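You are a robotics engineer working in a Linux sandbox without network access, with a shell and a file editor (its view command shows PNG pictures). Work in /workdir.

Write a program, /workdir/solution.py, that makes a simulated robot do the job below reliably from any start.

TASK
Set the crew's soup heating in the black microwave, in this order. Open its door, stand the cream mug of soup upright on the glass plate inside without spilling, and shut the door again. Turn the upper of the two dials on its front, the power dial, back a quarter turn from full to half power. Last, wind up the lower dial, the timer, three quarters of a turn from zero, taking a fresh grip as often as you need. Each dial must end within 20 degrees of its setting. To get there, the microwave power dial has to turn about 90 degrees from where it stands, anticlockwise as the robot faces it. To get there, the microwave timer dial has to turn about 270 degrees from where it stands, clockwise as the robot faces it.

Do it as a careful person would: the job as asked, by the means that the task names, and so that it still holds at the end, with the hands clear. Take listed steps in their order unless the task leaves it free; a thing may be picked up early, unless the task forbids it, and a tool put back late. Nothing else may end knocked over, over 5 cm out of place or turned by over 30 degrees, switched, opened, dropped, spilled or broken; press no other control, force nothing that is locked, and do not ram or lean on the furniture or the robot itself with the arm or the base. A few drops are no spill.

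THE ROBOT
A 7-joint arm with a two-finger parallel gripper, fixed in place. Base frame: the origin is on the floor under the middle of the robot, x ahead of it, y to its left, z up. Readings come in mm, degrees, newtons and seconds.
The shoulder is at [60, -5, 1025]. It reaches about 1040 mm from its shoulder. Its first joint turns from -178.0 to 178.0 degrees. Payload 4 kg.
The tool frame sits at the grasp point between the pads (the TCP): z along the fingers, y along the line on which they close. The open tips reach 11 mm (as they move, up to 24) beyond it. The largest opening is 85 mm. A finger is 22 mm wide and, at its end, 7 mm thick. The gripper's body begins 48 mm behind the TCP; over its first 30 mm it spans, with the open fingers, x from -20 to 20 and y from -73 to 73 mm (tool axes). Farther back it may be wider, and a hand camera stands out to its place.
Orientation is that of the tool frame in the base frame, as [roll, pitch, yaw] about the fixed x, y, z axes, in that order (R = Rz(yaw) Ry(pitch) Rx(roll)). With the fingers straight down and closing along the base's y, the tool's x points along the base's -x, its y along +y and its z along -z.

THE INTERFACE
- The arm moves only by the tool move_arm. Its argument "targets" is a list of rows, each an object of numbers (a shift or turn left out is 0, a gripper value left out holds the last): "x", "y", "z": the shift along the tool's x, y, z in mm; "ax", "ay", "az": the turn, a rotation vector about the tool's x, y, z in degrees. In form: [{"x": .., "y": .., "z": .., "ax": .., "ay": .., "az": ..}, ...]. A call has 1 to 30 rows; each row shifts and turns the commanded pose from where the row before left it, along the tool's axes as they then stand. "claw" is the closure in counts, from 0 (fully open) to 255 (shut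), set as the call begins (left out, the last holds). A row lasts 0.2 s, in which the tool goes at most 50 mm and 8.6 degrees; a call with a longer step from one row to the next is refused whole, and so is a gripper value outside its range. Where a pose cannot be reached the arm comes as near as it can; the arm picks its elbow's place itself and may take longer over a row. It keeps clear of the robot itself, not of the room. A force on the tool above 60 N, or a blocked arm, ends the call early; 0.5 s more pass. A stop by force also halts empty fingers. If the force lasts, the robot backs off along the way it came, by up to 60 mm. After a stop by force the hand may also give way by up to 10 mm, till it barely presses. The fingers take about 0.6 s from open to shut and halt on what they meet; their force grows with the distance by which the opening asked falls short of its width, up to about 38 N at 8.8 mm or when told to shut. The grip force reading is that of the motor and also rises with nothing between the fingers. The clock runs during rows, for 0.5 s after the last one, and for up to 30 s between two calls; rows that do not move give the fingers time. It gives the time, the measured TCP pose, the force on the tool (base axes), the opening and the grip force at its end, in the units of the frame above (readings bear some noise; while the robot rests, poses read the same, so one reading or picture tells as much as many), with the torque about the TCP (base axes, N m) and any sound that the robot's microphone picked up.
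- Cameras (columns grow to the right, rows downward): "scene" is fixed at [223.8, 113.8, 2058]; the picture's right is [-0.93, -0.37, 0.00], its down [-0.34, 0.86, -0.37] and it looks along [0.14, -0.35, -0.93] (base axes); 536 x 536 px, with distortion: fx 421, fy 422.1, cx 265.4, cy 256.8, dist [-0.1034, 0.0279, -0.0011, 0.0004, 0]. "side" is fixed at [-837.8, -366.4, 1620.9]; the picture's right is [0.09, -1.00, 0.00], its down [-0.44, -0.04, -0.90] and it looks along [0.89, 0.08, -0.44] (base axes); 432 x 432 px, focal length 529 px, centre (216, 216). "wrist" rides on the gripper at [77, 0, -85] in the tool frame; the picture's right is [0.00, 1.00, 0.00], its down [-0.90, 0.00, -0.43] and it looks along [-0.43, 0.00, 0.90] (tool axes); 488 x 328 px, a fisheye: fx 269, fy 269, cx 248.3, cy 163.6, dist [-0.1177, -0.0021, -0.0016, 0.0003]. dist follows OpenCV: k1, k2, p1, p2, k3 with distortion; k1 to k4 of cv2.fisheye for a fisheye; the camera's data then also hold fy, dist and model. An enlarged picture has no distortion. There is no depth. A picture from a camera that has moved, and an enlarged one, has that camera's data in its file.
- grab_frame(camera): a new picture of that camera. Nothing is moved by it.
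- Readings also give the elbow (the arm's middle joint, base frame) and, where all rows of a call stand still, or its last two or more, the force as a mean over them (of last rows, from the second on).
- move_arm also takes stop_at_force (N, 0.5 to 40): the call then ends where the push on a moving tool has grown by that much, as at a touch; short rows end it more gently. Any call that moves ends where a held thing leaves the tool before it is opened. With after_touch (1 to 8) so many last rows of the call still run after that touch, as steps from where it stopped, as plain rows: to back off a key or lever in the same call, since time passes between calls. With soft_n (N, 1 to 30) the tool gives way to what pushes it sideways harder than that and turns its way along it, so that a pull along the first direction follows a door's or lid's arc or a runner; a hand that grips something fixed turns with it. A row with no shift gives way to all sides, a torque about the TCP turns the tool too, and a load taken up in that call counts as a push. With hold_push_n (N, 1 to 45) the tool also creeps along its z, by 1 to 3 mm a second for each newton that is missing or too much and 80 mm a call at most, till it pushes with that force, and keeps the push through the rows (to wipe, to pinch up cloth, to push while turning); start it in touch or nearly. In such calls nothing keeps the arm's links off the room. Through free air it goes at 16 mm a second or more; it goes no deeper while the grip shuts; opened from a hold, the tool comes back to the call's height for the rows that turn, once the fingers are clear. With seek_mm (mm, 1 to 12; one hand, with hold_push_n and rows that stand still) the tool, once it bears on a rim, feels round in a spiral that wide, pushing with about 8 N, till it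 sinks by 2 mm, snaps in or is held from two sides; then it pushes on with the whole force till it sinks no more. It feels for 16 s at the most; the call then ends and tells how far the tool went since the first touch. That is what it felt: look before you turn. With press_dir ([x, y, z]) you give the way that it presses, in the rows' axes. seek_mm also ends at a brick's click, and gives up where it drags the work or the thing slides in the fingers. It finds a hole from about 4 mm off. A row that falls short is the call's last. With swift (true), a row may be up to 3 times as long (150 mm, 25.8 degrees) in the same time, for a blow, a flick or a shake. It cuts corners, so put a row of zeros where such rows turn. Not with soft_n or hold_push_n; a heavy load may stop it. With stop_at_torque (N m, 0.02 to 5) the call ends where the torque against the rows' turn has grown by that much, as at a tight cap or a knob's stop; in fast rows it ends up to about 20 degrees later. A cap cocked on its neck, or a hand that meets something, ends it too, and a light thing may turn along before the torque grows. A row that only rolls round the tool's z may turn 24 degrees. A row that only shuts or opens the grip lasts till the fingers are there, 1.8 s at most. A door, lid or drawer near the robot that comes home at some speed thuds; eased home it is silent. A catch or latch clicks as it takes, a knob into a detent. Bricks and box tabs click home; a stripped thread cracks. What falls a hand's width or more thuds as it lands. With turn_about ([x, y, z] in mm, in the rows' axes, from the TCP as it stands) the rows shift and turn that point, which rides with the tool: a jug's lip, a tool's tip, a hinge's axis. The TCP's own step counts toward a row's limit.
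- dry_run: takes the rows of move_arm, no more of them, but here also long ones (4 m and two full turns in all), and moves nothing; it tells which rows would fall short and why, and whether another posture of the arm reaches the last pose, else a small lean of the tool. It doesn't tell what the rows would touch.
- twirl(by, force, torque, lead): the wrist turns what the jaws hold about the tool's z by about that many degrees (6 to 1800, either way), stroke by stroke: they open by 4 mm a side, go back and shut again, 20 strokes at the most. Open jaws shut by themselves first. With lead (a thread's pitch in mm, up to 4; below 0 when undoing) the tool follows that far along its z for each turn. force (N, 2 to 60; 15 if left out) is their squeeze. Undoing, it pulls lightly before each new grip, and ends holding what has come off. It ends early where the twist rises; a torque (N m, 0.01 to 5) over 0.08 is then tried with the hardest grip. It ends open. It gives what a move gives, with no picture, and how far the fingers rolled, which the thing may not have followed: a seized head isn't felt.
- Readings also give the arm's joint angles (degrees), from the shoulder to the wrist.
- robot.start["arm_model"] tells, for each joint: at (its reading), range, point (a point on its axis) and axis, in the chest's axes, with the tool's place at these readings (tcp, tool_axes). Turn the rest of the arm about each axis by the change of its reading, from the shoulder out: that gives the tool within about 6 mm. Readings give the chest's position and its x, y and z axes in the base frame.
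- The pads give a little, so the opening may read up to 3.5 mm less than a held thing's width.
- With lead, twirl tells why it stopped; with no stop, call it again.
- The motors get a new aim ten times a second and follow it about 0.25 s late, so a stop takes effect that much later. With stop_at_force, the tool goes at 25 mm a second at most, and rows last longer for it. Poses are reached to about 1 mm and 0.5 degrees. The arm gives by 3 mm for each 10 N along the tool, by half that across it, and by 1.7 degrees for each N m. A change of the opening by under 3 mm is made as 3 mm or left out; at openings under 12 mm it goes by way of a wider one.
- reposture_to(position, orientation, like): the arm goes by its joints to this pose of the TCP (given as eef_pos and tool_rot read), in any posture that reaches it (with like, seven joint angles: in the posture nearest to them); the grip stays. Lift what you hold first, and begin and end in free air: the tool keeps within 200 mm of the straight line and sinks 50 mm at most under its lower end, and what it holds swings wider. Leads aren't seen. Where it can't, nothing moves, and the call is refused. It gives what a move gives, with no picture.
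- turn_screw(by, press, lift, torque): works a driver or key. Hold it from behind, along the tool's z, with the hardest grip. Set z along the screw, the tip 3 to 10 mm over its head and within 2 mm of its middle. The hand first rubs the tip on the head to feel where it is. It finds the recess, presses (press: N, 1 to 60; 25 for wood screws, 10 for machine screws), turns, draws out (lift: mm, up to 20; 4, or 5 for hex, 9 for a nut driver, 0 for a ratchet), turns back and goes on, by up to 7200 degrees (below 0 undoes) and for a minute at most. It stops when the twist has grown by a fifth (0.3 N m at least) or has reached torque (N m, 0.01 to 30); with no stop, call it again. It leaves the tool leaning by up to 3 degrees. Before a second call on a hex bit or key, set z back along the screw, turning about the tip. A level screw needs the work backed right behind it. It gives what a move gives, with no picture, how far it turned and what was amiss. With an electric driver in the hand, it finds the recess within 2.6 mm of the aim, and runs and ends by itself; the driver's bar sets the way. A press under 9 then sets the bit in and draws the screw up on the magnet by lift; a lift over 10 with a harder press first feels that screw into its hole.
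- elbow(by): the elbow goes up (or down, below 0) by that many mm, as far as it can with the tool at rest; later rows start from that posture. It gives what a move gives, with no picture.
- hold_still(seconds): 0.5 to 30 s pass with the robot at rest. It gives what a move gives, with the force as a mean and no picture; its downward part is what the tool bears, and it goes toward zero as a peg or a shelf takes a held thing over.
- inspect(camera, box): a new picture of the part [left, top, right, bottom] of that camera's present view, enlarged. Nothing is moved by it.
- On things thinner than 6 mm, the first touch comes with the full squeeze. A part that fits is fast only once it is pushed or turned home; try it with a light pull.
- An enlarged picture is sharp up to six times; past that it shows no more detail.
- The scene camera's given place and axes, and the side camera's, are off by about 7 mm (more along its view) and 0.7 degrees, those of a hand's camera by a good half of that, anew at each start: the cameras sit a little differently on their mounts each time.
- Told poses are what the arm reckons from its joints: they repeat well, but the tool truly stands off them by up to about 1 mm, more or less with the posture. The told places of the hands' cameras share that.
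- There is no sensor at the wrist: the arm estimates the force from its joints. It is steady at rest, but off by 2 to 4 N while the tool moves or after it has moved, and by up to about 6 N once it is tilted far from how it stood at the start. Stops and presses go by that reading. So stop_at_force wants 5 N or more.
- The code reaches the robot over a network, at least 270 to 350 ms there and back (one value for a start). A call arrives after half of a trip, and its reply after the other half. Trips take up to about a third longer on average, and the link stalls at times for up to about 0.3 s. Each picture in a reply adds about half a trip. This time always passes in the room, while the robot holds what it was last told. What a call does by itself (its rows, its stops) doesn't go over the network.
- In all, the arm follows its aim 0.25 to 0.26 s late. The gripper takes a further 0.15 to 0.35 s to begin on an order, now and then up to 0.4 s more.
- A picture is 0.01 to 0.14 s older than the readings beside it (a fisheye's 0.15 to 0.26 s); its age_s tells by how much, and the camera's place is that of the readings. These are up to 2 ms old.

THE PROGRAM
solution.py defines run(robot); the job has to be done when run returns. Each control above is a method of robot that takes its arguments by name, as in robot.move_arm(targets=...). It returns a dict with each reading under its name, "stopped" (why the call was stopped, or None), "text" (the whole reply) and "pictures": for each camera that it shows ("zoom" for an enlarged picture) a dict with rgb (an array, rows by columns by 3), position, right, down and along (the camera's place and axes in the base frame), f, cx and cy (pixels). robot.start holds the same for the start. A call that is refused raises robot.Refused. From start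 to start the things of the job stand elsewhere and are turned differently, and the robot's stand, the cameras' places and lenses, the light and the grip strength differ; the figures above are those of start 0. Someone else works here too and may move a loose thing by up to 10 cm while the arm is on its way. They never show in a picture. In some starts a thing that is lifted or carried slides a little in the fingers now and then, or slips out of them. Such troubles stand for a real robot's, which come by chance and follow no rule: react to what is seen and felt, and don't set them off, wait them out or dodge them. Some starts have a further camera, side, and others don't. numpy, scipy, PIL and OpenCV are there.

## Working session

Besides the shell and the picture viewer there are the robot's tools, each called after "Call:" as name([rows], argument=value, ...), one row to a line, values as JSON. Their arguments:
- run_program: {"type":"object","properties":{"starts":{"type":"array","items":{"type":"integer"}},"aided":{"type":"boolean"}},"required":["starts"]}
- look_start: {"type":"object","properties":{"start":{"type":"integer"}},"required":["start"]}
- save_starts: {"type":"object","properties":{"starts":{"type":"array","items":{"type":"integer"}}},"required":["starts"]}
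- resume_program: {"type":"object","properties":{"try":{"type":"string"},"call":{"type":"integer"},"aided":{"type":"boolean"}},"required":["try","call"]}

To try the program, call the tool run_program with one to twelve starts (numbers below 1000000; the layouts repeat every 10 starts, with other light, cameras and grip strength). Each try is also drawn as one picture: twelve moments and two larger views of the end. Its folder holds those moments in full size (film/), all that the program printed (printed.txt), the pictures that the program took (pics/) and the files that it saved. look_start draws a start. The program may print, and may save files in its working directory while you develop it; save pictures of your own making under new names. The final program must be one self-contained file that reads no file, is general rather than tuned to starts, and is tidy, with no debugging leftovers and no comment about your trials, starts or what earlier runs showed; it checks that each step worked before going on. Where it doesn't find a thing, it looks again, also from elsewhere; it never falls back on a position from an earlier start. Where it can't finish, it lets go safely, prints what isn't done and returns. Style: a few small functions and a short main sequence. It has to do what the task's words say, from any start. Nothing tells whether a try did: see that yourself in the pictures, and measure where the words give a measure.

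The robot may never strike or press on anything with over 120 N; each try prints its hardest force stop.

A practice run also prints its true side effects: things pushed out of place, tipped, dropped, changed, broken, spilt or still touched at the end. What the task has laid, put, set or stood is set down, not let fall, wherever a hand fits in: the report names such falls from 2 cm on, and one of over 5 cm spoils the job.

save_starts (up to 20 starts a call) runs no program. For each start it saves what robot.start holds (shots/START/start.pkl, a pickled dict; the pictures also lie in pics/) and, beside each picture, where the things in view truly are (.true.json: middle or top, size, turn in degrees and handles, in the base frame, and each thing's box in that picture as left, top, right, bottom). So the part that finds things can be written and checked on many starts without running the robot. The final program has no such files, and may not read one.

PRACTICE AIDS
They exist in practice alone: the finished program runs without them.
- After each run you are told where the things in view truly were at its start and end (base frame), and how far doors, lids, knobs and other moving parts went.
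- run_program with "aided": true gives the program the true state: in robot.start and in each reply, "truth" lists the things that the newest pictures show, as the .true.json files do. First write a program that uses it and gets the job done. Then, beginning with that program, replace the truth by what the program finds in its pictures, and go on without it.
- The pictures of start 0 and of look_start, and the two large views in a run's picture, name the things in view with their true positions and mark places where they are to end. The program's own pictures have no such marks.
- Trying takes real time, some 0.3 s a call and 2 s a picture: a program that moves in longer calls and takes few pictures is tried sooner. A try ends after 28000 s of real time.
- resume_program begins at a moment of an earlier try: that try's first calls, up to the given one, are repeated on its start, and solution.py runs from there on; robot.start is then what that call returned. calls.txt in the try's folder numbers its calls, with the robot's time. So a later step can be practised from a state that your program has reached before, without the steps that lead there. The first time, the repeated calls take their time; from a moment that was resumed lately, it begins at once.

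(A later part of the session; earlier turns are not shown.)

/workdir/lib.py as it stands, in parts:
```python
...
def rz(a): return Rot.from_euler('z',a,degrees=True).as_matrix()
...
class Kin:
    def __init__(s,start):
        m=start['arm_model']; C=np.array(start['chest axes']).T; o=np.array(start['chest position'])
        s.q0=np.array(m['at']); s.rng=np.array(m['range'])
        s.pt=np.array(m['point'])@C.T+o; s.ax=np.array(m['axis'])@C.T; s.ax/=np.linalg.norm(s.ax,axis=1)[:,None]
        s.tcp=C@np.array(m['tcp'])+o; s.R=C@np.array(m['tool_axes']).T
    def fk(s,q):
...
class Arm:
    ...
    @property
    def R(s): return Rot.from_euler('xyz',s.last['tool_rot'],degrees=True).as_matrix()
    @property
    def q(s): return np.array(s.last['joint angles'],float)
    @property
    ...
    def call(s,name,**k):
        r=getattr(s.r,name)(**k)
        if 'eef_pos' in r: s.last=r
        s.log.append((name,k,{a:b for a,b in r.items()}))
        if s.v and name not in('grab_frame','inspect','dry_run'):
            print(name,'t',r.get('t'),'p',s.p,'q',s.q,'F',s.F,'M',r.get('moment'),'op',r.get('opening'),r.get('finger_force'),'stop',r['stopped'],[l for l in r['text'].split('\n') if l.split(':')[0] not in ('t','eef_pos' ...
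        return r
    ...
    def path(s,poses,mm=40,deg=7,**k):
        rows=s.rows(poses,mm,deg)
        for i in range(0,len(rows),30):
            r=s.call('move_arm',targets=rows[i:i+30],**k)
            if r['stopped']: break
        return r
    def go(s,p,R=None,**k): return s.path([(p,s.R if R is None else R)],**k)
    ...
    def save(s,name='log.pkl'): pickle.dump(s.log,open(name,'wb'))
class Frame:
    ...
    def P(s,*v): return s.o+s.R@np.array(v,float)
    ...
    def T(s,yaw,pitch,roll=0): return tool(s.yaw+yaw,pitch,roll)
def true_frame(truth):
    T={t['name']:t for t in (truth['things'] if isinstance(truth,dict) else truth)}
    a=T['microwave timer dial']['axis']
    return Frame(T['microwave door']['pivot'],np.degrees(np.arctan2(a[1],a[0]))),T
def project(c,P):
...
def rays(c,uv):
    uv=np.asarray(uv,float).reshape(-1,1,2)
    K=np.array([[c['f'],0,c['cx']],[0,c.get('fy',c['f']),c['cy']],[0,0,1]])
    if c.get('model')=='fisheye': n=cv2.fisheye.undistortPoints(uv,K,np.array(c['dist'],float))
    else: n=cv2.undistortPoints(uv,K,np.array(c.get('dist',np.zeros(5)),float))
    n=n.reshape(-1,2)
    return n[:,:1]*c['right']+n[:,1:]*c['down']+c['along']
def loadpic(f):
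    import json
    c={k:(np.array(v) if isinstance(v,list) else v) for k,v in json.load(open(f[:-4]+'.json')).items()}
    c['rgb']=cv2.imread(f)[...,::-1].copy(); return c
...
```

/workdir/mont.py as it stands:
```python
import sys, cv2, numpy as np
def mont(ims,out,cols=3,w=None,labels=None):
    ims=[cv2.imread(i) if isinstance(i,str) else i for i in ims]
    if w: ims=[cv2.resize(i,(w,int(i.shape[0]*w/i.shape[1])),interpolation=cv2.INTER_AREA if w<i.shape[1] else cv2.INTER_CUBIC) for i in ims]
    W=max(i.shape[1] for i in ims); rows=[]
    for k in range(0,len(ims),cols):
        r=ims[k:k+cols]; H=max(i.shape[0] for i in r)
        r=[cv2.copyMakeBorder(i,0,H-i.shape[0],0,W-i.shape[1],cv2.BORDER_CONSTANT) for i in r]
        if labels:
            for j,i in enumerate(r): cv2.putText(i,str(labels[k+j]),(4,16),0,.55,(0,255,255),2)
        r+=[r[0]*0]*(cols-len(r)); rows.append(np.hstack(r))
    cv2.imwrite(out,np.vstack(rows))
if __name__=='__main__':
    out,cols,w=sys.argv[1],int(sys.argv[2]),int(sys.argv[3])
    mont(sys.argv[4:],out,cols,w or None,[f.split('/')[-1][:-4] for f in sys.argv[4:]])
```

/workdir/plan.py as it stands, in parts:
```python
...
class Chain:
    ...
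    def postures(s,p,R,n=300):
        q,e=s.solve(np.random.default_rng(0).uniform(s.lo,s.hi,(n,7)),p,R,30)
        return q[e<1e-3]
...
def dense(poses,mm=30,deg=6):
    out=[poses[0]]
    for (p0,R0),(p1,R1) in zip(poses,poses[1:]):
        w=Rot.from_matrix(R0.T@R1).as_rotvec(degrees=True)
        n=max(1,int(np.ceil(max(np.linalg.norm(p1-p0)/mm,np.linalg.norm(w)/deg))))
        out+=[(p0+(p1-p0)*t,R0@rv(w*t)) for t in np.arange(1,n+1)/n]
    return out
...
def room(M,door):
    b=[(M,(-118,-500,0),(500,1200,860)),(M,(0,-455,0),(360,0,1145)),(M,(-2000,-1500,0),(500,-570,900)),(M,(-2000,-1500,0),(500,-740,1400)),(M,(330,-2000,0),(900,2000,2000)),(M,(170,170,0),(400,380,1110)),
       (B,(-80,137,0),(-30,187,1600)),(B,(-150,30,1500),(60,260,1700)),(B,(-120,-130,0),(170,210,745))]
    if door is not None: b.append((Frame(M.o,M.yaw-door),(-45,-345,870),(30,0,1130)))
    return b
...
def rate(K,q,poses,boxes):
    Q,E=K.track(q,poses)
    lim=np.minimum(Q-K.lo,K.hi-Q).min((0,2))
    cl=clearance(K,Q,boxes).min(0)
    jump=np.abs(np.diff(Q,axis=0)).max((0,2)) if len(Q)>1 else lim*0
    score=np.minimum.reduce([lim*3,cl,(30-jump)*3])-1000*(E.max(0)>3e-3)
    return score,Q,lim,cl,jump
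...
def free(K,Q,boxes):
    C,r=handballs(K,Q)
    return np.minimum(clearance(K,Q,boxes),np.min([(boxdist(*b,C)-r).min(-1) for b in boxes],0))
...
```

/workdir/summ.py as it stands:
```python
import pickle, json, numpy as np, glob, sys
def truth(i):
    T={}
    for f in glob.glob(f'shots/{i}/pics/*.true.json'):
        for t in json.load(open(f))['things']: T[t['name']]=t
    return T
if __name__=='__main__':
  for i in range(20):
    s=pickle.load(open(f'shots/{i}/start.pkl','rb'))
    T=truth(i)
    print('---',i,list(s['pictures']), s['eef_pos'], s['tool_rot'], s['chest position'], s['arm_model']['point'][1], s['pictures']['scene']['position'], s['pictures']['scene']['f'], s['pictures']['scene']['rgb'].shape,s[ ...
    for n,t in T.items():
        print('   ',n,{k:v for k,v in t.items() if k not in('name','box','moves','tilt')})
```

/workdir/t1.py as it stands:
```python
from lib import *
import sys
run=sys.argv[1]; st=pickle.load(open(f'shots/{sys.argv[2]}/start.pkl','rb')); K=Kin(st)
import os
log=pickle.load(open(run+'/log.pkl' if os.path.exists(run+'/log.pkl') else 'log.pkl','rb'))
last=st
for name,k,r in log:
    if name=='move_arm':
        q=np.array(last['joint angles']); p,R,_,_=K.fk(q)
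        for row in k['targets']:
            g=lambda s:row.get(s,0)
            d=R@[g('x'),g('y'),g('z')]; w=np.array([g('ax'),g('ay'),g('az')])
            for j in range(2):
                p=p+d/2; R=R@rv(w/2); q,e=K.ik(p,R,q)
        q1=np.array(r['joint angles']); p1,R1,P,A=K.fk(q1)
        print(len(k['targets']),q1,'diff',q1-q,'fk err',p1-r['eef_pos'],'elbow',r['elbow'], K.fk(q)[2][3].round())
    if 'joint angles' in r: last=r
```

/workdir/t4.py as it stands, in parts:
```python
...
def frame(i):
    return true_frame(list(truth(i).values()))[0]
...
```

View /workdir/v/a.png

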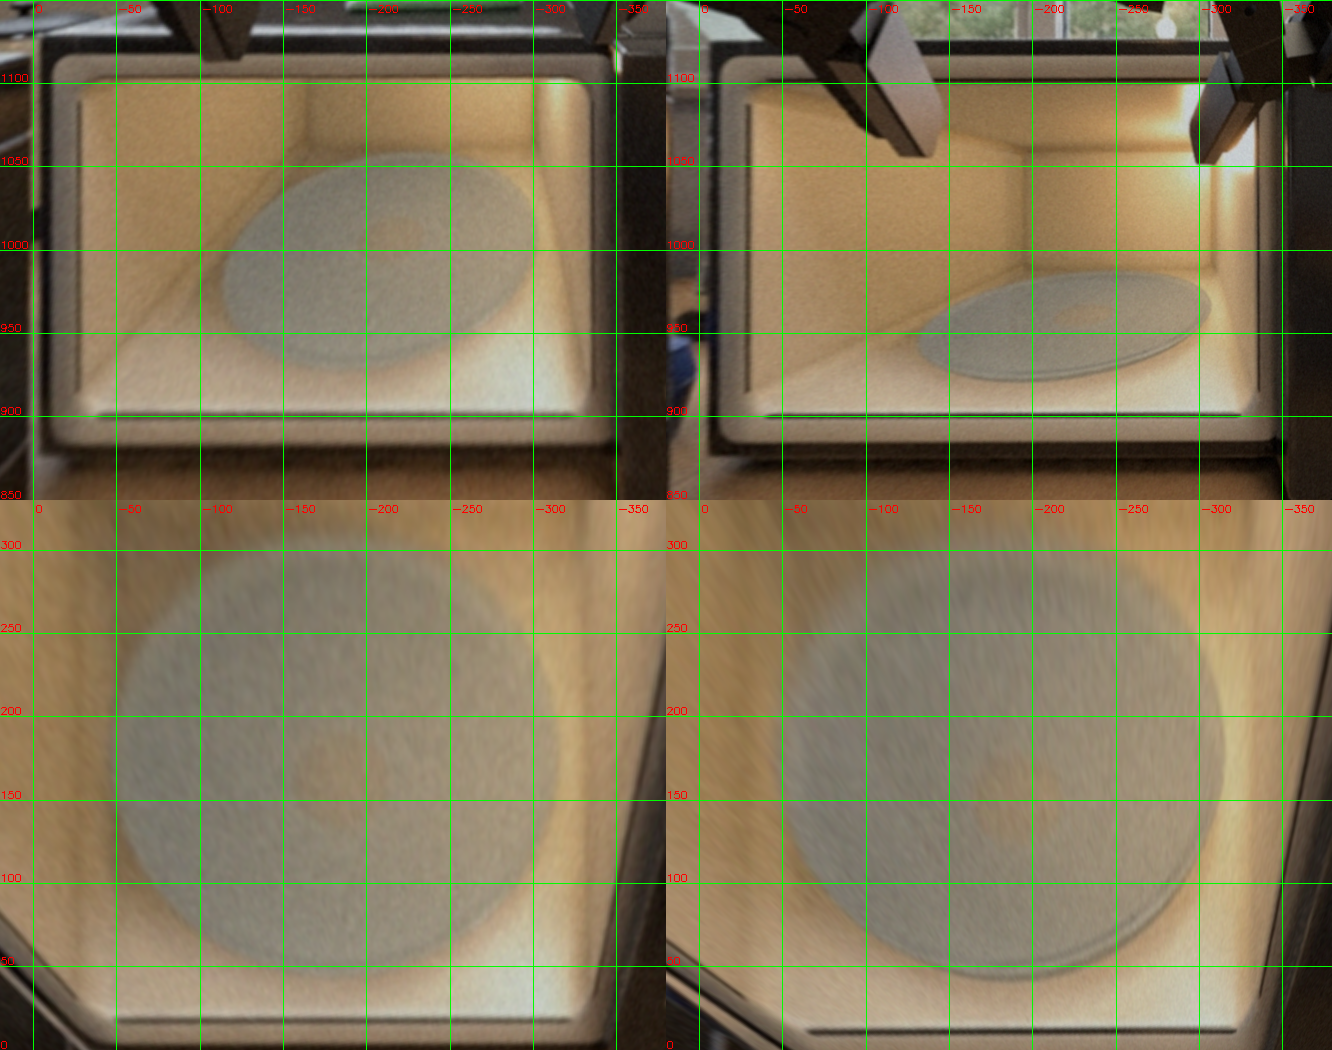

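```bash
cd /workdir
cat > t8.py <<'E'
from plan import *
from t4 import frame
for i in [0,2,5,8]:
    st=pickle.load(open(f'shots/{i}/start.pkl','rb')); K=Chain(st); M=frame(i)
    boxes=room(M,92); boxes[1]=(M,(30,-455,0),(360,0,1145)); boxes.append((M,(-32,-455,0),(360,-345,1145)))
    print('start',i)
    for Ys in (-180,-230,-270):
      out=[]
      for h2,h3 in [(-15,-15),(0,0),(10,10),(20,20),(30,20),(45,20)]:
        R2=M.T(h2,10);R3=M.T(h3,10); d2=M.R@rz(h2)[:,0]; d3=M.R@rz(h3)[:,0]
        g=M.P(-55,Ys,915); e=M.P(165,-181,967)
        up=np.array([0,0,14.])
        poses=dense([(g-75*d2+[0,0,25],R2),(g,R2),(g+[0,0,66],R2),(e+up,R3),(e,R3),(e-70*d3,R3),(g+[0,0,66],R2)])
        q=K.postures(*poses[0],400)
        if len(q)==0: out.append('--'); continue
        s,Q,lim,cl,j=rate(K,q,poses,boxes[:1]+boxes[2:]); k=s.argmax()
        out.append('%3d: %3.0f (l%2.0f c%3.0f j%2.0f n%3d)'%(h2,s[k],lim[k],cl[k],j[k],(s>20).sum()))
      print(Ys,*out)
E
python3 t8.py
```

```text
start 0
-180 -- --  10:  13 (l 4 c 68 j 5 n  0)  20:  39 (l13 c 39 j 8 n 69)  30:  39 (l26 c 39 j 9 n 70)  45:  39 (l15 c 39 j13 n 70)
-230 --   0:   4 (l 1 c 69 j 5 n  0)  10:  37 (l12 c 74 j 5 n 80)  20:  39 (l23 c 39 j 8 n 63)  30:  39 (l14 c 39 j15 n 69)  45:  26 (l14 c 26 j18 n 64)
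-270 --   0:  23 (l 8 c 69 j 5 n 24)  10:  57 (l19 c 65 j 6 n 74)  20:  38 (l29 c 38 j11 n 67)  30:  27 (l12 c 27 j12 n 61)  45:  12 (l 5 c 12 j16 n  0)
start 2
-180 -15:   1 (l 4 c  1 j 4 n  0)   0:  74 (l34 c 74 j 4 n 69)  10:  72 (l27 c 72 j 4 n 66)  20:  39 (l15 c 39 j 5 n 49)  30:  39 (l16 c 39 j 3 n 49)  45:  39 (l13 c 39 j 7 n 50)
-230 -15:   1 (l 8 c  1 j 5 n  0)   0:  74 (l39 c 74 j 4 n 58)  10:  72 (l27 c 72 j 4 n 68)  20:  39 (l16 c 39 j 4 n 49)  30:  39 (l18 c 39 j 4 n 47) --
-270 -15:   1 (l10 c  1 j 7 n  0)   0:  74 (l41 c 74 j 5 n 61)  10:  65 (l22 c 65 j 4 n 71)  20:  38 (l17 c 38 j 3 n 52)  30:  27 (l19 c 27 j 6 n 51) --
start 5
-180 -15:   1 (l 5 c  1 j 4 n  0)   0:  73 (l25 c 73 j 5 n 62)  10:  74 (l25 c 74 j 4 n 78)  20:  39 (l13 c 39 j 4 n 71)  30:  39 (l13 c 39 j 3 n 71)  45:  39 (l13 c 39 j 7 n 76)
-230 -15:   1 (l12 c  1 j 5 n  0)   0:  74 (l33 c 74 j 5 n 60)  10:  74 (l25 c 74 j 4 n 83)  20:  39 (l13 c 39 j 4 n 75)  30:  39 (l13 c 39 j 4 n 75)  45:  26 (l10 c 26 j 7 n 77)
-270 -15:   1 (l20 c  1 j 5 n  0)   0:  74 (l36 c 74 j 5 n 54)  10:  65 (l22 c 65 j 4 n 85)  20:  38 (l13 c 38 j 3 n 77)  30:  27 (l15 c 27 j 5 n 79) --
start 8
-180 -15:   1 (l10 c  1 j 5 n  0)   0:  76 (l27 c 80 j 5 n 69)  10:  76 (l39 c 78 j 5 n 84)  20:  39 (l14 c 39 j 5 n 78)  30:  39 (l13 c 39 j 4 n 76)  45:  39 (l15 c 39 j 6 n 81)
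-230 -15:   1 (l16 c  1 j 5 n  0)   0:  78 (l34 c 80 j 4 n 69)  10:  78 (l44 c 78 j 4 n 84)  20:  39 (l13 c 39 j 4 n 81)  30:  39 (l15 c 39 j 4 n 78)  45:  26 (l11 c 26 j 8 n 82)
-270 -15:   1 (l23 c  1 j 5 n  0)   0:  78 (l35 c 80 j 4 n 64)  10:  65 (l52 c 65 j 3 n 88)  20:  38 (l15 c 38 j 4 n 81)  30:  27 (l15 c 27 j 5 n 86) --
```

```bash
cd /workdir; python3 t1.py runs/004_start0 0 | cut -c1-130; cat > solution.py <<'E'
import sys; sys.path.insert(0,'/workdir')
from plan import *
def run(robot):
    a=Arm(robot,False); K=Chain(robot.start)
    M,T=true_frame(robot.start['truth'])
    p,R=M.P(-180,-250,1250),M.T(0,60,180)
    a.go(p,R); print(a.q)
    q=K.postures(p,R,600)
    for k in range(10):
        d=np.abs(q-a.q).max(1); ok=(free(K,q,room(M,0))>60)
        want=[10,20,30,45,-1][k%5]
        c=np.where(ok&(np.abs(d-want)<6))[0] if want>0 else np.where(ok&(d>100))[0]
        if len(c)==0: continue
        g=q[c[k%len(c)]]; t=a.last['t']
        if want<0:
            W=a.q+(g-a.q)*np.linspace(0,1,30)[:,None]
            if free(K,W,room(M,0)).min()<60: print('skip'); continue
        try:
            r=a.call('reposture_to',position=p.tolist(),orientation=Rot.from_matrix(R).as_euler('xyz',degrees=True).tolist(),like=g.tolist())
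            print(want,g,a.q,'off %.1f'%np.abs(g-a.q).max(),'%.1f'%(r['t']-t),r['text'].split('\n')[-1][:100])
        except robot.Refused as e: print('refused',e)
    for by in(-60,60,-150):
        e=a.last['elbow']; r=a.call('elbow',by=by); print(by,e,r['elbow'],a.q,a.p)
    print(a.call('dry_run',targets=[{'z':-300},{'ax':100}])['text'])
    print(a.call('dry_run',targets=[{'z':-10},{'ax':10}]))
    for c in (0,20,60,100,150,180,200,220,255):
        r=a.call('move_arm',targets=[{}],claw=c); print(c,r['opening'],r['t'])
    a.call('grab_frame',camera='wrist')
    a.save()
E
```

```text
4 [-114.    58.7 -113.1   76.4   77.7   97.1  143.8] diff [ 0.   0.   0.   0.  -0.1  0.1  0. ] fk err [0.3 0.6 0. ] elbow [-98.2, 
5 [-112.4   65.  -109.5   79.9   83.1   92.5  142.3] diff [ 0.3  0.5 -0.6 -0.2  0.6  0.6  0.1] fk err [0.2 0.  0.1] elbow [-97.0, 
1 [-112.3   64.8 -109.3   80.    83.3   92.6  142.5] diff [ 0.1 -0.2  0.2  0.1  0.2  0.1  0.2] fk err [-0.1 -0.2  0.2] elbow [-95.
8 [-114.9   63.4 -109.5   84.8   82.3   92.6  135.7] diff [ 0.  -0.4  0.5  0.3 -0.2 -0.3 -0.1] fk err [ 0.4  0.5 -0.1] elbow [-109
8 [-124.7   50.6 -114.1  109.    70.4   96.4   89.7] diff [ 0.4 -0.1  0.2  0.1  0.2  0.2 -0.1] fk err [ 0.1  0.2 -0.2] elbow [-135
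8 [-118.9   28.2 -111.1  115.2   45.5   93.    50.2] diff [-0.2  0.2  0.4 -0.4 -0.3 -0.1  0.8] fk err [-0.3  0.1  0. ] elbow [-46.
8 [-68.   20.  -72.4 101.8  25.4  96.5  13.9] diff [-1.5 -0.1 -0.7  0.  -0.4 -0.5  0.7] fk err [0.1 0.1 0. ] elbow [102.9, -131.9,
4 [-68.   20.  -72.3 101.8  25.4  96.5  14.1] diff [0.  0.  0.1 0.  0.  0.  0.2] fk err [ 0.1 -0.1 -0.1] elbow [102.9, -131.9, 142
3 [-55.1  20.8 -70.3  79.4  25.7 116.7  12.2] diff [-0.3 -1.1 -0.4 -0.7  0.   0.3 -0. ] fk err [ 0.1  0.3 -0.2] elbow [133.9, -123
4 [-130.4   62.9 -131.9   87.6 -113.9  -88.8  -11.2] diff [ 0.1 -0.1  0.   0.   0.   0.   0. ] fk err [0.5 0.4 0.2] elbow [-193.9,
1 [-130.4   62.9 -131.9   87.6 -113.9  -88.8  -11.2] diff [ 0.  -0.1  0.  -0.1 -0.1 -0.1  0. ] fk err [0.5 0.4 0.2] elbow [-193.9,
4 [-130.4   90.6 -127.2  104.4  -97.9  -66.1   -1.8] diff [-0.2 -0.4  0.5 -0.1 -0.2  0.5  0.1] fk err [-0.5 -0.3  0.2] elbow [-224
3 [-129.1   99.3 -120.8  122.3  -79.6  -58.4  -18.3] diff [ 0.3  0.8 -0.6  0.3  0.5 -0.8  0.1] fk err [-0.3 -0.2 -0.1] elbow [-214
```

Call:
run_program(starts=[0], aided=true)

```text
start 0: the program ran to its end; ended at 29 s after 19 calls; force stops 0; side effects: none; picture: runs/005_start0/film.png
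truly, at the start (base frame, mm): microwave door middle [363.0, -511.0, 1001.0], turned to 0.0 degrees (shut 0.0, open 100.0); crew mug middle [794.0, 20.0, 907.0], turned 37.0 degrees; microwave power dial middle [182.0, -653.0, 1054.0], turned to 180.0 degrees (shut 0.0, open 180.0); microwave timer dial middle [182.0, -653.0, 957.0], turned to 0.0 degrees (shut 0.0, open 300.0); lunch box lid middle [582.0, -270.0, 927.0], turned to -0.0 degrees (shut 0.0, open 105.0); lunch box middle [580.0, -269.0, 881.0], turned 53.0 degrees
truly, at the end (base frame, mm): microwave door middle [363.0, -511.0, 1001.0], turned to 0.0 degrees (shut 0.0, open 100.0); crew mug middle [794.0, 20.0, 907.0], turned 37.0 degrees; microwave power dial middle [182.0, -653.0, 1054.0], turned to 180.0 degrees (shut 0.0, open 180.0); microwave timer dial middle [182.0, -653.0, 957.0], turned to 0.0 degrees (shut 0.0, open 300.0); crew towel middle [438.0, -665.0, 1133.0], its own corners [[452.0, -765.0, 1131.0], [456.0, -761.0, 1133.0], [453.0, -758.0, 1134.0], [448.0, -759.0, 1136.0]], 27% lying open
truly, parts that move: microwave door turns from 0 (shut) to 100 (open) degrees: 0 at the start, 0 to 0 on the way, 0 at the end; microwave power dial turns from 0 (shut) to 180 (open) degrees: 180 at the start, 180 to 180 on the way, 180 at the end; microwave timer dial turns from 0 (shut) to 300 (open) degrees: 0 at the start, 0 to 0 on the way, 0 at the end; lunch box lid turns from 0 (shut) to 105 (open) degrees: -0 at the start, -0 to -0 on the way, -0 at the end
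  82.2 -134.4]
45 [ -12.7   15.5  104.4   76.5  -43.4   94.1 -117.2] [ -12.1   14.9  103.7   76.5  -42.4   93.4 -118. ] off 1.0 3.8 chest axes: [[1.0, 0.0, 0.0], [0.0, 1.0, 0.0], [0.0, 0.0, 1.0]]
skip
10 [ -20.6   25.2  112.9   76.5  -55.6  104.4 -109. ] [ -19.    23.5  111.3   76.3  -53.3  102.3 -110.5] off 2.3 1.6 chest axes: [[1.0, 0.0, 0.0], [0.0, 1.0, 0.0], [0.0, 0.0, 1.0]]
20 [ -29.5   34.9  122.2   76.4  -67.7  117.  -102.5] [ -18.2   22.4  110.3   76.4  -52.1  101.2 -111.3] off 15.8 1.2 chest axes: [[1.0, 0.0, 0.0], [0.0, 1.0, 0.0], [0.0, 0.0, 1.0]]
skip
-60 [213.0, -65.1, 1411.9] [265.8, -135.0, 1366.1] [ -29.6   35.   122.4   76.2  -67.8  117.2 -102.5] [ 171.  -428.7 1250.3]
60 [265.8, -135.0, 1366.1] [194.7, -52.0, 1420.0] [ -15.5   19.1  107.5   76.4  -47.9   97.7 -114.1] [ 171.1 -428.5 1250.4]
-150 [194.7, -52.0, 1420.0] [267.1, -136.0, 1365.1] [ -29.8   35.3  122.6   76.2  -68.2  117.5 -102.4] [ 171.4 -428.6 1250.3]
would fall short: row 1, 2 (row 1: joint 6 at its end (1 is at the shoulder); short by 107.0 mm and 0.0 degrees; another posture of the arm reaches the last pose)
{'stopped': None, 'text': 'every row is in reach', 'every row is in reach': '', 'truth': [{'name': 'microwave door', 'centre': [363.0, -511.0, 1001.0], 'handles': [[224.0, -576.0, 1001.0]], 'moves': 'turns', 'axis': [0.0, 0.0, -1.0], 'pivot': [475.0, -379.0, 995.0], 'now': 0.0, 'shut_open': [0.0, 100.0]}, {'name': 'crew mug', 'centre': [794.0, 20.0, 907.0], 'size': [116.0, 78.0, 95.0], 'yaw': 37.0, 'tilt': 0, 'foot_top_z': [860.0, 955.0], 'handles': [[837.0, 52.0, 915.0]]}, {'name': 'microwave power dial', 'centre': [182.0, -653.0, 1054.0], 'handles': [[181.0, -653.0, 1054.0]], 'moves': 'turns', 'axis': [0.71, -0.71, 0.0], 'pivot': [191.0, -663.0, 1054.0], 'now': 180.0, 'shut_open': [0.0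, 180.0]}, {'name': 'microwave timer dial', 'centre': [182.0, -653.0, 957.0], 'handles': [[181.0, -653.0, 957.0]], 'moves': 'turns', 'axis': [0.71, -0.71, 0.0], 'pivot': [191.0, -663.0, 957.0], 'now': 0.0, 'shut_open': [0.0, 300.0]}, {'name': 'crew towel', 'centre': [438.0, -665.0, 1133.0], 'corners': [[425.0, -566.0, 1131.0], [340.0, -663.0, 1131.0], [452.0, -765.0, 1131.0], [536.0, -665.0, 1131.0]], 'top_z': 1145.0, 'own_corners': [[452.0, -765.0, 1131.0], [456.0, -761.0, 1133.0], [453.0, -758.0, 1134.0], [448.0, -759.0, 1136.0]], 'lies_open': 0.27}], 'pictures': {}}
0 85.1 17.3
20 78.1 18.5
60 65.2 20.0
100 52.1 21.4
150 35.1 22.9
180 25.3 24.3
200 18.1 25.8
220 11.2 27.3
255 0.0 28.7
```

```bash
cd /workdir; cut -c1-400 runs/005_start0/printed.txt
```

```text
[ -30.2    0.6   61.3   76.4  -21.8   82.2 -134.4]
45 [ -12.7   15.5  104.4   76.5  -43.4   94.1 -117.2] [ -12.1   14.9  103.7   76.5  -42.4   93.4 -118. ] off 1.0 3.8 chest axes: [[1.0, 0.0, 0.0], [0.0, 1.0, 0.0], [0.0, 0.0, 1.0]]
skip
10 [ -20.6   25.2  112.9   76.5  -55.6  104.4 -109. ] [ -19.    23.5  111.3   76.3  -53.3  102.3 -110.5] off 2.3 1.6 chest axes: [[1.0, 0.0, 0.0], [0.0, 1.0, 0.0], [0.0, 0.0, 1.0]]
20 [ -29.5   34.9  122.2   76.4  -67.7  117.  -102.5] [ -18.2   22.4  110.3   76.4  -52.1  101.2 -111.3] off 15.8 1.2 chest axes: [[1.0, 0.0, 0.0], [0.0, 1.0, 0.0], [0.0, 0.0, 1.0]]
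skip
-60 [213.0, -65.1, 1411.9] [265.8, -135.0, 1366.1] [ -29.6   35.   122.4   76.2  -67.8  117.2 -102.5] [ 171.  -428.7 1250.3]
60 [265.8, -135.0, 1366.1] [194.7, -52.0, 1420.0] [ -15.5   19.1  107.5   76.4  -47.9   97.7 -114.1] [ 171.1 -428.5 1250.4]
-150 [194.7, -52.0, 1420.0] [267.1, -136.0, 1365.1] [ -29.8   35.3  122.6   76.2  -68.2  117.5 -102.4] [ 171.4 -428.6 1250.3]
would fall short: row 1, 2 (row 1: joint 6 at its end (1 is at the shoulder); short by 107.0 mm and 0.0 degrees; another posture of the arm reaches the last pose)
{'stopped': None, 'text': 'every row is in reach', 'every row is in reach': '', 'truth': [{'name': 'microwave door', 'centre': [363.0, -511.0, 1001.0], 'handles': [[224.0, -576.0, 1001.0]], 'moves': 'turns', 'axis': [0.0, 0.0, -1.0], 'pivot': [475.0, -379.0, 995.0], 'now': 0.0, 'shut_open': [0.0, 100.0]}, {'name': 'crew mug', 'centre': [794.0, 20.0, 907.0], 'size': [116.0, 78.0, 95.0], 'yaw': 37.0
0 85.1 17.3
20 78.1 18.5
60 65.2 20.0
100 52.1 21.4
150 35.1 22.9
180 25.3 24.3
200 18.1 25.8
220 11.2 27.3
255 0.0 28.7
```

```bash
cd /workdir
cat > t9.py <<'E'
from lib import *
from mont import mont
c=loadpic('runs/002_start0/pics/013_zoom.png')
# rim and handle points in the scene zoom
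from scipy.optimize import least_squares
def hit(c,uv,z):
    r=rays(c,uv); return c['position']+r*((z-c['position'][2])/r[:,2:])
s=pickle.load(open('shots/0/start.pkl','rb'))['pictures']['scene']
print('rim centre',hit(c,[(295,375)],955),'rim',hit(c,[(222,380),(369,368),(300,306),(290,445)],955))
print('soup',hit(c,[(335,397)],900),hit(c,[(335,397)],915))
print('handle tip',hit(c,[(181,410)],930))
print('box',project(s,[[794,20,955],[779,9,955]]),project(c,[[794,20,955],[779,9,955]]))
z=loadpic('runs/002_start0/pics/012_zoom.png'); M=Frame([475,-379],-45)
print(project(z,[M.P(0,0,873),M.P(0,0,1130),M.P(0,-455,1130),M.P(-38,-317,1086)]),'seen (142,492) (127,388) (486,271) (393,354)')
E
python3 t9.py
```

```text
rim centre [[776.5  -1.7 955. ]] rim [[811.5  15.1 955. ]
 [741.4 -19.7 955. ]
 [793.7 -36.6 955. ]
 [759.4  32.8 955. ]]
soup [[776.6  -4.5 900. ]] [[769.4  -3.  915. ]]
handle tip [[836.9  35.7 930. ]]
box [[ 85.  306.2]
 [ 91.6 304.5]] [[245.7 399.9]
 [280.7 391.3]]
[[135.9 499.6]
 [127.2 403.3]
 [478.5 271.2]
 [384.1 355.9]] seen (142,492) (127,388) (486,271) (393,354)
```

```bash
cd /workdir
cat > sol.py <<'E'
"""Set a mug of soup heating in the microwave.

Lengths are in mm and angles in degrees. Most places are given in the oven's frame: its origin is on
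the bench under the door's hinge, x points into the oven, y to the left and z up.
"""
import cv2
import numpy as np
from scipy.optimize import least_squares
from scipy.spatial.transform import Rotation

WIDTH, DEPTH, FOOT, TOP = 455, 360, 13, 270
BAR = (-38, -317)
POWER, TIMER = (-401, 194), (-401, 97)
DIAL_FACE, RIDGE_FACE, DIAL_RADIUS = -19, -32, 19.5
PLATE = (180, -180, 52)
MUG_RADIUS, MUG_HEIGHT = 39, 95
APRON = (-55, -230)
DOOR_OPEN = 90
TOP_GRIP, SIDE_GRIP, SIDE_PITCH = 71, 55, 10
UP = np.array([0.0, 0.0, 1.0])


class Trouble(Exception):
    """A step did not work."""


# ---------------------------------------------------------------- geometry

def turn(x=0, y=0, z=0):
    return Rotation.from_rotvec([x, y, z], degrees=True).as_matrix()


def wrap(angle):
    return (angle + 180) % 360 - 180


class Frame:
    """An upright frame, given by its origin and heading."""

    def __init__(self, origin=(0, 0, 0), yaw=0):
        self.origin, self.yaw, self.axes = np.array(origin, float), yaw, turn(z=yaw)

    def at(self, *point):
        return self.place(np.array(point, float))

    def place(self, points):
        return self.origin + points @ self.axes.T

    def local(self, points):
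        return (points - self.origin) @ self.axes

    def turned(self, angle):
        return Frame(self.origin, self.yaw + angle)

    def tool(self, heading, pitch, roll=0):
        """Tool axes: fingers along the heading and pitched down; with no roll the camera is on top."""
        return turn(z=self.yaw + heading) @ turn(y=pitch) @ [[0, 0, 1], [0, -1, 0], [1, 0, 0]] @ turn(z=roll)


def shifted(pose, back=0, up=0):
    return pose[0] - back * pose[1][:, 2] + up * UP, pose[1]


def between(start, end, mm, degrees, ease=False):
    """Poses on the straight way from start to end, in steps of at most that size."""
    shift, spin = end[0] - start[0], Rotation.from_matrix(start[1].T @ end[1]).as_rotvec(degrees=True)
    count = max(np.linalg.norm(shift) / mm, np.linalg.norm(spin) / degrees) * (1.5 if ease else 1)
    parts = np.linspace(0, 1, int(count) + 2)[1:]
    if ease:
        parts = parts ** 2 * (3 - 2 * parts)
    return [(start[0] + shift * t, start[1] @ turn(*spin * t)) for t in parts]


def gap(boxes, centres, radii):
    """Least distance between some balls and boxes, each box as (frame, low corner, high corner)."""
    least = np.inf
    for frame, low, high in boxes:
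        out = np.abs(frame.local(centres) - np.add(low, high) / 2) - np.subtract(high, low) / 2
        distance = np.linalg.norm(np.maximum(out, 0), axis=-1) + np.minimum(out.max(-1), 0)
        least = np.minimum(least, (distance - radii).min(-1))
    return least


def surroundings(oven, door):
    """What the arm keeps out of. The door stands at that angle, or is in the hand (None)."""
    boxes = [(oven, (-118, -500, -900), (500, 1500, 0)),
             (oven, (0, -WIDTH, 0), (DEPTH, -335, TOP)),
             (oven, (30, -335, 0), (DEPTH, 0, 50)),
             (oven, (30, -335, 242), (DEPTH, 0, TOP + 15)),
             (oven, (30, -28, 0), (DEPTH, 0, TOP)),
             (oven, (330, -2000, 0), (900, 2000, 1500)),
             (oven, (-2000, -1500, -900), (500, -570, 60)),
             (oven, (-2000, -1500, 0), (500, -720, 500))]
    if door is not None:
        boxes.append((oven.turned(-door), (-45, -345, 0), (30, 0, TOP)))
    return boxes


def clutter(oven):
    """The space that other things on the bench may take up."""
    return [(oven, (-118, 40, 0), (130, 1500, 110)), (oven, (130, 40, 0), (500, 1500, 250))]


# ---------------------------------------------------------------- the arm

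class Chain:
    """The arm's kinematics, for many postures at a time."""
    STAND = [(Frame(), (-80, 137, 0), (-30, 187, 1600)), (Frame(), (-150, 30, 1500), (60, 260, 1700)),
             (Frame(), (-120, -130, 0), (170, 210, 745))]
    LINK_RADII = np.array([58, 55, 58, 70, 58, 52, 52, 60, 48, 46])
    HAND = np.array([(0, 0, -160, 46), (0, 0, -110, 40), (0, 48, -58, 26), (0, -48, -58, 26), (0, 44, 0, 14),
                     (0, -44, 0, 14), (77, 0, -90, 22), (50, 25, -165, 30), (50, -25, -165, 30)], float)

    def __init__(self, start):
        model, chest = start["arm_model"], np.array(start["chest axes"])
        points = np.array(model["point"] + [model["tcp"]]) @ chest + start["chest position"]
        self.foot, self.shoulder, self.links = points[0], points[1], np.diff(points, axis=0)
        self.axes = np.array(model["axis"]) @ chest
        self.axes /= np.linalg.norm(self.axes, axis=1, keepdims=True)
        self.cross = np.cross(np.eye(3), self.axes[:, None])
        self.tool = (np.array(model["tool_axes"]) @ chest).T
        self.zero, (self.low, self.high) = np.array(model["at"]), np.array(model["range"]).T
        self.chance = np.random.default_rng(0)

    def forward(self, q):
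        """The tool's place and axes, and each joint's place and axis."""
        angle = np.radians(q - self.zero)[..., None, None]
        spins = np.eye(3) + np.sin(angle) * self.cross + (1 - np.cos(angle)) * (self.cross @ self.cross)
        p, R = np.broadcast_to(self.foot, q.shape[:-1] + (3,)), np.broadcast_to(np.eye(3), q.shape[:-1] + (3, 3))
        joints, axes = [], []
        for i in range(7):
            joints.append(p)
            axes.append(R @ self.axes[i])
            R = R @ spins[..., i, :, :]
            p = p + R @ self.links[i]
        return p, R @ self.tool, np.stack(joints, -2), np.stack(axes, -2)

    def solve(self, q, pose, rounds):
        """Bring postures to a pose by least joint motion; also tells which of them got there."""
        for _ in range(rounds):
            p, R, joints, axes = self.forward(q)
            miss = np.hstack([(pose[0] - p) / 300, Rotation.from_matrix(pose[1] @ R.swapaxes(1, 2)).as_rotvec()])
            J = np.concatenate([np.cross(axes, p[:, None] - joints) / 300, axes], 2)
            step = np.degrees(J @ np.linalg.solve(J.swapaxes(1, 2) @ J + 1e-4 * np.eye(6), miss[..., None]))[..., 0]
            q = np.clip(q + step / np.maximum(1, np.abs(step).max(1, keepdims=True) / 25), self.low, self.high)
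        return q, np.abs(miss).max(1) < 3e-3

    def postures(self, pose, near):
        seeds = np.vstack([near, self.chance.uniform(self.low, self.high, (400, 7))])
        q, there = self.solve(seeds, pose, 30)
        return q[there]

    def room(self, q, boxes, hand_bonus=0):
        """How far these postures stay from the boxes, the robot's stand and the robot itself."""
        p, R, joints, _ = self.forward(q)
        shoulder, elbow, wrist = joints[..., 1:2, :], joints[..., 3:4, :], joints[..., 5:6, :]
        parts = np.array([[0.25], [0.5], [0.75], [1]])
        upper = shoulder + (elbow - shoulder) * parts
        links = np.concatenate([upper, elbow + (wrist - elbow) * parts, wrist + (p[..., None, :] - wrist) * parts[:2] * 0.7], -2)
        hand = p[..., None, :] + self.HAND[:, :3] @ R.swapaxes(-1, -2)
        column = np.concatenate([upper[..., :3, :], shoulder - parts * UP * 330 + UP * 80], -2)
        own = np.linalg.norm(hand[..., None, :] - column[..., None, :, :], axis=-1).min(-1) - self.HAND[:, 3] - 55
        return np.minimum.reduce([gap(boxes + self.STAND, links, self.LINK_RADII), own.min(-1),
                                  gap(boxes + self.STAND, hand, self.HAND[:, 3]) + hand_bonus])

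    def rate(self, q, way, boxes):
        """The margin with which each posture can follow a list of poses."""
        track, margin = [q], np.full(len(q), np.inf)
        for start, end in zip(way, way[1:]):
            for pose in between(start, end, 30, 6):
                q, there = self.solve(q, pose, 3)
                margin = np.minimum(np.where(there, margin, -1000), 3 * (30 - np.abs(q - track[-1]).max(1)))
                track.append(q)
        track = np.array(track)
        play = np.minimum(track - self.low, self.high - track).min((0, 2))
        return np.minimum.reduce([margin, 3 * play, self.room(track, boxes, 35).min(0)])

    def route(self, start, goals, boxes):
        """Two straight legs in joint space to one of the goals, and by how much they lack room."""
        goals = goals[np.argsort(np.linalg.norm(goals - start, axis=1))[:40]]
        ends = goals[np.arange(400) % len(goals)]
        detour = self.chance.normal(0, 1, ends.shape) * np.linspace(0, 55, 400)[:, None]
        detour[:len(goals)] = 0
        via = np.clip((start + ends) / 2 + detour, self.low + 15, self.high - 15)
        via[:len(goals)] = (start + goals) / 2
        parts = np.linspace(0, 1, 21)[:, None, None]
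        track = np.concatenate([start + (via - start) * parts, (via + (ends - via) * parts)[1:]])
        room = self.room(track, boxes)
        run = np.cumsum(np.linalg.norm(np.diff(self.forward(track)[0], axis=0, prepend=self.forward(track[:1])[0]), axis=2), 0)
        wanted = np.minimum(50, np.minimum(room[0] + run / 4, room[-1] + (run[-1] - run) / 4))
        lack = (wanted - room).max(0)
        best = np.argmin(np.linalg.norm(np.diff(track, axis=0), axis=2).sum(0) + run[-1] / 5 + 30 * lack)
        return track[:, best], lack[best], room[:, best].min()


class Arm:
    """The robot, moved by absolute poses (place, axes)."""

    def __init__(self, robot):
        self.robot, self.reading, self.chain = robot, robot.start, Chain(robot.start)

    def do(self, control, **arguments):
        self.reading = getattr(self.robot, control)(**arguments)
        if "passed its limit" in (self.reading["stopped"] or ""):
            raise Trouble("the hand ran into something")
        return self.reading

    @property
    def pose(self):
        return (np.array(self.reading["eef_pos"], float),
                Rotation.from_euler("xyz", self.reading["tool_rot"], degrees=True).as_matrix())

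    @property
    def posture(self):
        return np.array(self.reading["joint angles"], float)

    def grip(self, opening):
        claw = int(np.clip(round((85 - opening) * 3), 0, 255))
        return self.do("move_arm", targets=[{}], claw=claw)["opening"]

    def trace(self, poses, **guard):
        """Go through the poses, one a row. Tells whether the tool went all the way."""
        rows = []
        for (p, R), (next_p, next_R) in zip([self.pose] + poses, poses):
            step = np.r_[(next_p - p) @ R, Rotation.from_matrix(R.T @ next_R).as_rotvec(degrees=True)]
            rows.append(dict(zip(("x", "y", "z", "ax", "ay", "az"), step.round(3).tolist())))
        for first in range(0, len(rows), 30):
            reply = self.do("move_arm", targets=rows[first:first + 30], **guard)
            if reply["stopped"] or "out of reach" in reply["text"]:
                return False
        return True

    def move(self, pose, mm=45, degrees=8):
        if not self.trace(between(self.pose, pose, mm, degrees, ease=True)):
            raise Trouble("the arm stopped on its way")

    def feel(self, pose, force=8, mm=5):
        """Creep toward a pose; tells whether something was met on the way."""
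        return not self.trace(between(self.pose, pose, mm, 3), stop_at_force=force)

    def prepare(self, ways, boxes, transit_boxes):
        """Go to the beginning of one of the ways, in a posture that can follow it. Returns its number."""
        best = (0, None, None)
        for number, way in enumerate(ways):
            q = self.chain.postures(way[0], self.posture)
            margin = self.chain.rate(q, way, boxes) if len(q) else np.array([-1])
            print('  way', number, len(q), margin.max().round())
            if margin.max() > best[0]:
                best = (margin.max(), number, q[margin >= min(50, 0.8 * margin.max())])
            if best[0] >= 35:
                break
        if best[1] is None:
            raise Trouble("the arm has no way to reach the place")
        track, lack, room = self.chain.route(self.posture, best[2], transit_boxes)
        print('  route lack %.0f room %.0f' % (lack, room), track[-1].round())
        self.swing(track, ways[best[1]][0])
        print('  margin now', self.chain.rate(self.posture[None], ways[best[1]], boxes).round(), self.posture)
        return best[1]

    def swing(self, track, end):
        """Follow a joint-space route in stretches short enough to be nearly straight."""
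        places, axes, _, _ = self.chain.forward(track)
        places[-1], axes[-1] = end
        here = 0
        while here < len(track) - 1:
            there = len(track) - 1
            while there > here + 1 and (np.abs(track[there] - track[here])[:6].max() > 50 or np.abs(
                    np.linspace(track[here], track[there], there - here + 1) - track[here:there + 1]).max() > 2):
                there -= 1
            self.do("reposture_to", position=places[there].tolist(), like=track[there].tolist(),
                    orientation=Rotation.from_matrix(axes[there]).as_euler("xyz", degrees=True).tolist())
            here = there

    def picture(self, camera="wrist", box=None):
        if box is None:
            return self.robot.grab_frame(camera=camera)["pictures"][camera]
        return self.robot.inspect(camera=camera, box=[int(edge) for edge in box])["pictures"]["zoom"]


def viewpoint(frame, target, heading, pitch, roll, distance):
    """The tool pose from which the wrist camera sees the target just clear of the fingers."""
    sight = frame.tool(heading, pitch, roll)
    axes = sight @ turn(y=34)
    return frame.at(*target) - distance * sight[:, 2] - axes @ [77, 0, -85], axes


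# ---------------------------------------------------------------- the door

def bar_grip(oven, angle, style):
    door = oven.turned(-angle)
    return door.at(*BAR, 190), door.tool(*style)


def swing_door(arm, oven, start, end):
    """Take the door's bar from above, move the door between these angles and let go."""
    styles = [(-20, 65, 180), (-20, 65, 0), (-30, 75, 180), (-30, 55, 180), (-30, 55, 0), (-30, 45, 180)]
    parts = np.linspace(0, 1, 29)
    angles = start + (end - start) * parts ** 2 * (3 - 2 * parts)
    arcs = [[bar_grip(oven, angle, style) for angle in angles] for style in styles]
    arm.grip(40)
    arc = arcs[arm.prepare([[shifted(arc[0], 65)] + arc[::2] + [shifted(arc[-1], 65)] for arc in arcs],
                           surroundings(oven, None), surroundings(oven, start) + clutter(oven))]
    if arm.feel(arc[0], 12):
        raise Trouble("the hand met something beside the door's bar")
    if not 8 < arm.grip(0) < 17:
        raise Trouble("the door's bar is not in the fingers")
    slack = arm.pose[0] - arc[0][0]
    arm.trace([(p + slack, R) for p, R in arc[1:]])
    print('door at', oven.local(arm.pose[0]))
    arm.grip(40)
    arm.move(shifted(arm.pose, 65))
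E
cat > dev.py <<'E'
import sys; sys.path.insert(0,'/workdir')
import numpy as np, pickle, time
np.set_printoptions(precision=1, suppress=True, linewidth=200)
import sol
from sol import *
KNOWN=('t','eef_pos','tool_rot','contact_force','moment','opening','finger_force','joint angles','elbow','chest position','chest axes',"joints allow a turn about the tool's z of")
class Spy:
    def __init__(s,robot,start=None):
        s.r=robot; s.start=dict(start or {},**robot.start); s.Refused=robot.Refused; s.truth={}; s.log=[]; s.note(s.start); s.oven=None; s.n=0
        if start: s.start['chest axes']=start['chest axes']
    def note(s,r):
        for t in r.get('truth',[]): s.truth[t['name']]=t
    def __getattr__(s,name):
        def f(**k):
            s.n+=1
            r=getattr(s.r,name)(**k); s.note(r); s.log.append((name,k,r))
            if 'eef_pos' in r:
                p=np.array(r['eef_pos']); p=s.oven.local(p) if s.oven else p
                print('%3d %s t%.0f'%(s.n,name[:4],r['t']),{a:(len(b) if a=='targets' else b) for a,b in k.items() if a not in('like','position','orientation')},p,'q',np.round(r['joint angles']).astype(int),'F',np.array(r['contact_force']),'M',r['moment'],'op',r['opening'],[l for l in r['text'].split('\n') if l.split(':')[0] not in KNOWN])
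            return r
        return f
    def true_oven(s):
        a=s.truth['microwave timer dial']['axis']; p=s.truth['microwave door']['pivot']
        return Frame([p[0],p[1],860],np.degrees(np.arctan2(a[1],a[0])))
    def true_mug(s):
        t=s.truth['crew mug']; y=np.radians(t['yaw'])
        return Frame([t['centre'][0]-19*np.cos(y),t['centre'][1]-19*np.sin(y),t['foot_top_z'][0]],t['yaw'])
    def save(s): pickle.dump((s.start,s.log),open('log.pkl','wb'))
E
cat > solution.py <<'E'
import sys; sys.path.insert(0,'/workdir')
from dev import *
def look(arm,oven):
    arm.grip(85)
    for target,h,p,r,d in [((0,-228,140),0,35,180,400),((0,-380,140),25,25,180,280),((0,-380,140),-35,25,90,280),((0,-380,140),-10,60,0,280)]:
        ways=[[viewpoint(oven,target,h+dh,p+dp,r,d)] for dh,dp in [(0,0),(-15,0),(15,0),(0,15)]]
        arm.prepare(ways,surroundings(oven,0)+clutter(oven),surroundings(oven,0)+clutter(oven))
        arm.picture(); arm.picture(box=[84,0,404,240] if d>300 else [124,0,364,240])
def top(oven,mug,heading,pitch):
    return mug.at(0,0,TOP_GRIP),oven.tool(heading,pitch)
def restage(arm,oven,mug):
    spot=oven.local(mug.origin); sh=oven.local(arm.chain.shoulder)
    radial=np.degrees(np.arctan2(*(spot-sh)[1::-1])); handle=mug.yaw-oven.yaw
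    opts=[]
    for pitch in (65,55,45):
        for h in radial+np.arange(-60,61,10):
            r=wrap(handle-h)
            if 46<abs(r)<138: continue
            for s in range(-90,61,15):
                off=abs(wrap(s+r-15))
                g=top(oven,mug,h,pitch)
                if np.linalg.norm(shifted(g,310,110)[0]-arm.chain.shoulder)>715: continue
                opts.append((abs(h-radial)+(65-pitch)*1.5+abs(s+20)*.5+2*max(0,off-15)+100*(off>40),pitch,h,s,off))
    opts.sort(); ways=[]
    for _,pitch,h,s,off in opts[:25]:
        g=top(oven,mug,h,pitch); e=top(oven,Frame(oven.at(*APRON,0)),s,pitch)
        hi=TOP+TOP_GRIP+35
        mid=lambda t:oven.tool(h+(s-h)*t,pitch)
        ways.append([shifted(g,0,75),g,shifted(g,0,110),(oven.at(-90,110,hi),mid(.4)),(oven.at(-90,-150,hi),mid(.8)),shifted(e,0,hi-TOP_GRIP),e,shifted(e,0,75)])
    k=arm.prepare(ways,surroundings(oven,DOOR_OPEN),surroundings(oven,DOOR_OPEN)+clutter(oven)); way=ways[k]; print(opts[k])
    arm.picture(); arm.picture(box=[144,60,344,260])
    arm.move(shifted(way[1],0,45)); arm.picture(box=[124,60,364,300])
    print('met',arm.feel(way[1])); arm.picture(box=[104,40,384,320])
    arm.grip(0); arm.picture(box=[104,40,384,320])
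    arm.move(shifted(way[1],0,15),10); arm.picture(box=[104,40,384,320])
    for pose in way[2:6]: arm.move(pose,30,6)
    arm.move(shifted(way[6],0,20),30); arm.picture(box=[104,40,384,320])
    print('met',arm.feel(shifted(way[6],0,-4),6,2))
    arm.do('hold_still',seconds=.5)
    arm.grip(85); arm.move(way[7],15); arm.picture(); arm.picture(box=[144,60,344,260]); arm.picture('scene')
def insert(arm,oven,mug):
    ways=[]
    for h in (15,10,20,0,30):
        if abs(wrap(mug.yaw-oven.yaw-h))>48: continue
        R=oven.tool(h,SIDE_PITCH); g=(mug.at(0,0,SIDE_GRIP),R); e=(oven.at(PLATE[0]-15,PLATE[1],PLATE[2]+SIDE_GRIP),R)
        ways.append([shifted(g,80,15),g,shifted(g,0,PLATE[2]+14),shifted(e,0,14),e,shifted(e,60,-5),shifted(e,220,-25)])
    way=ways[arm.prepare(ways,surroundings(oven,DOOR_OPEN),surroundings(oven,DOOR_OPEN)+clutter(oven)+[(mug,(-45,-45,0),(80,45,MUG_HEIGHT))])]
    arm.picture(); arm.picture(box=[124,20,364,260])
    arm.move(shifted(way[1],55)); arm.picture(box=[124,20,364,260])
    print('met',arm.feel(way[1])); arm.picture(box=[84,0,404,320])
    arm.grip(0); arm.picture(box=[84,0,404,320])
    arm.move(way[2],15); arm.picture(box=[84,0,404,320]); arm.picture('side')
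    arm.move(way[3],20); arm.picture(box=[84,0,404,320]); arm.picture('side')
    print('met',arm.feel(shifted(way[4],0,-4),6,2))
    arm.grip(85); arm.move(way[5],10); arm.move(way[6],30); arm.picture(); arm.picture(box=[164,20,324,180])
def run(robot):
    spy=Spy(robot); arm=Arm(spy); oven=spy.oven=spy.true_oven(); mug=spy.true_mug()
    try:
        look(arm,oven)
        swing_door(arm,oven,0,DOOR_OPEN)
        arm.grip(85); arm.picture('scene')
        restage(arm,oven,mug); mug=spy.true_mug(); print('mug',oven.local(mug.origin),wrap(mug.yaw-oven.yaw),spy.truth['crew mug'])
        insert(arm,oven,mug); print(spy.truth['crew mug'])
        swing_door(arm,oven,DOOR_OPEN,-.3); arm.picture('scene')
    finally: spy.save()
E
```

```text
(no output)
```

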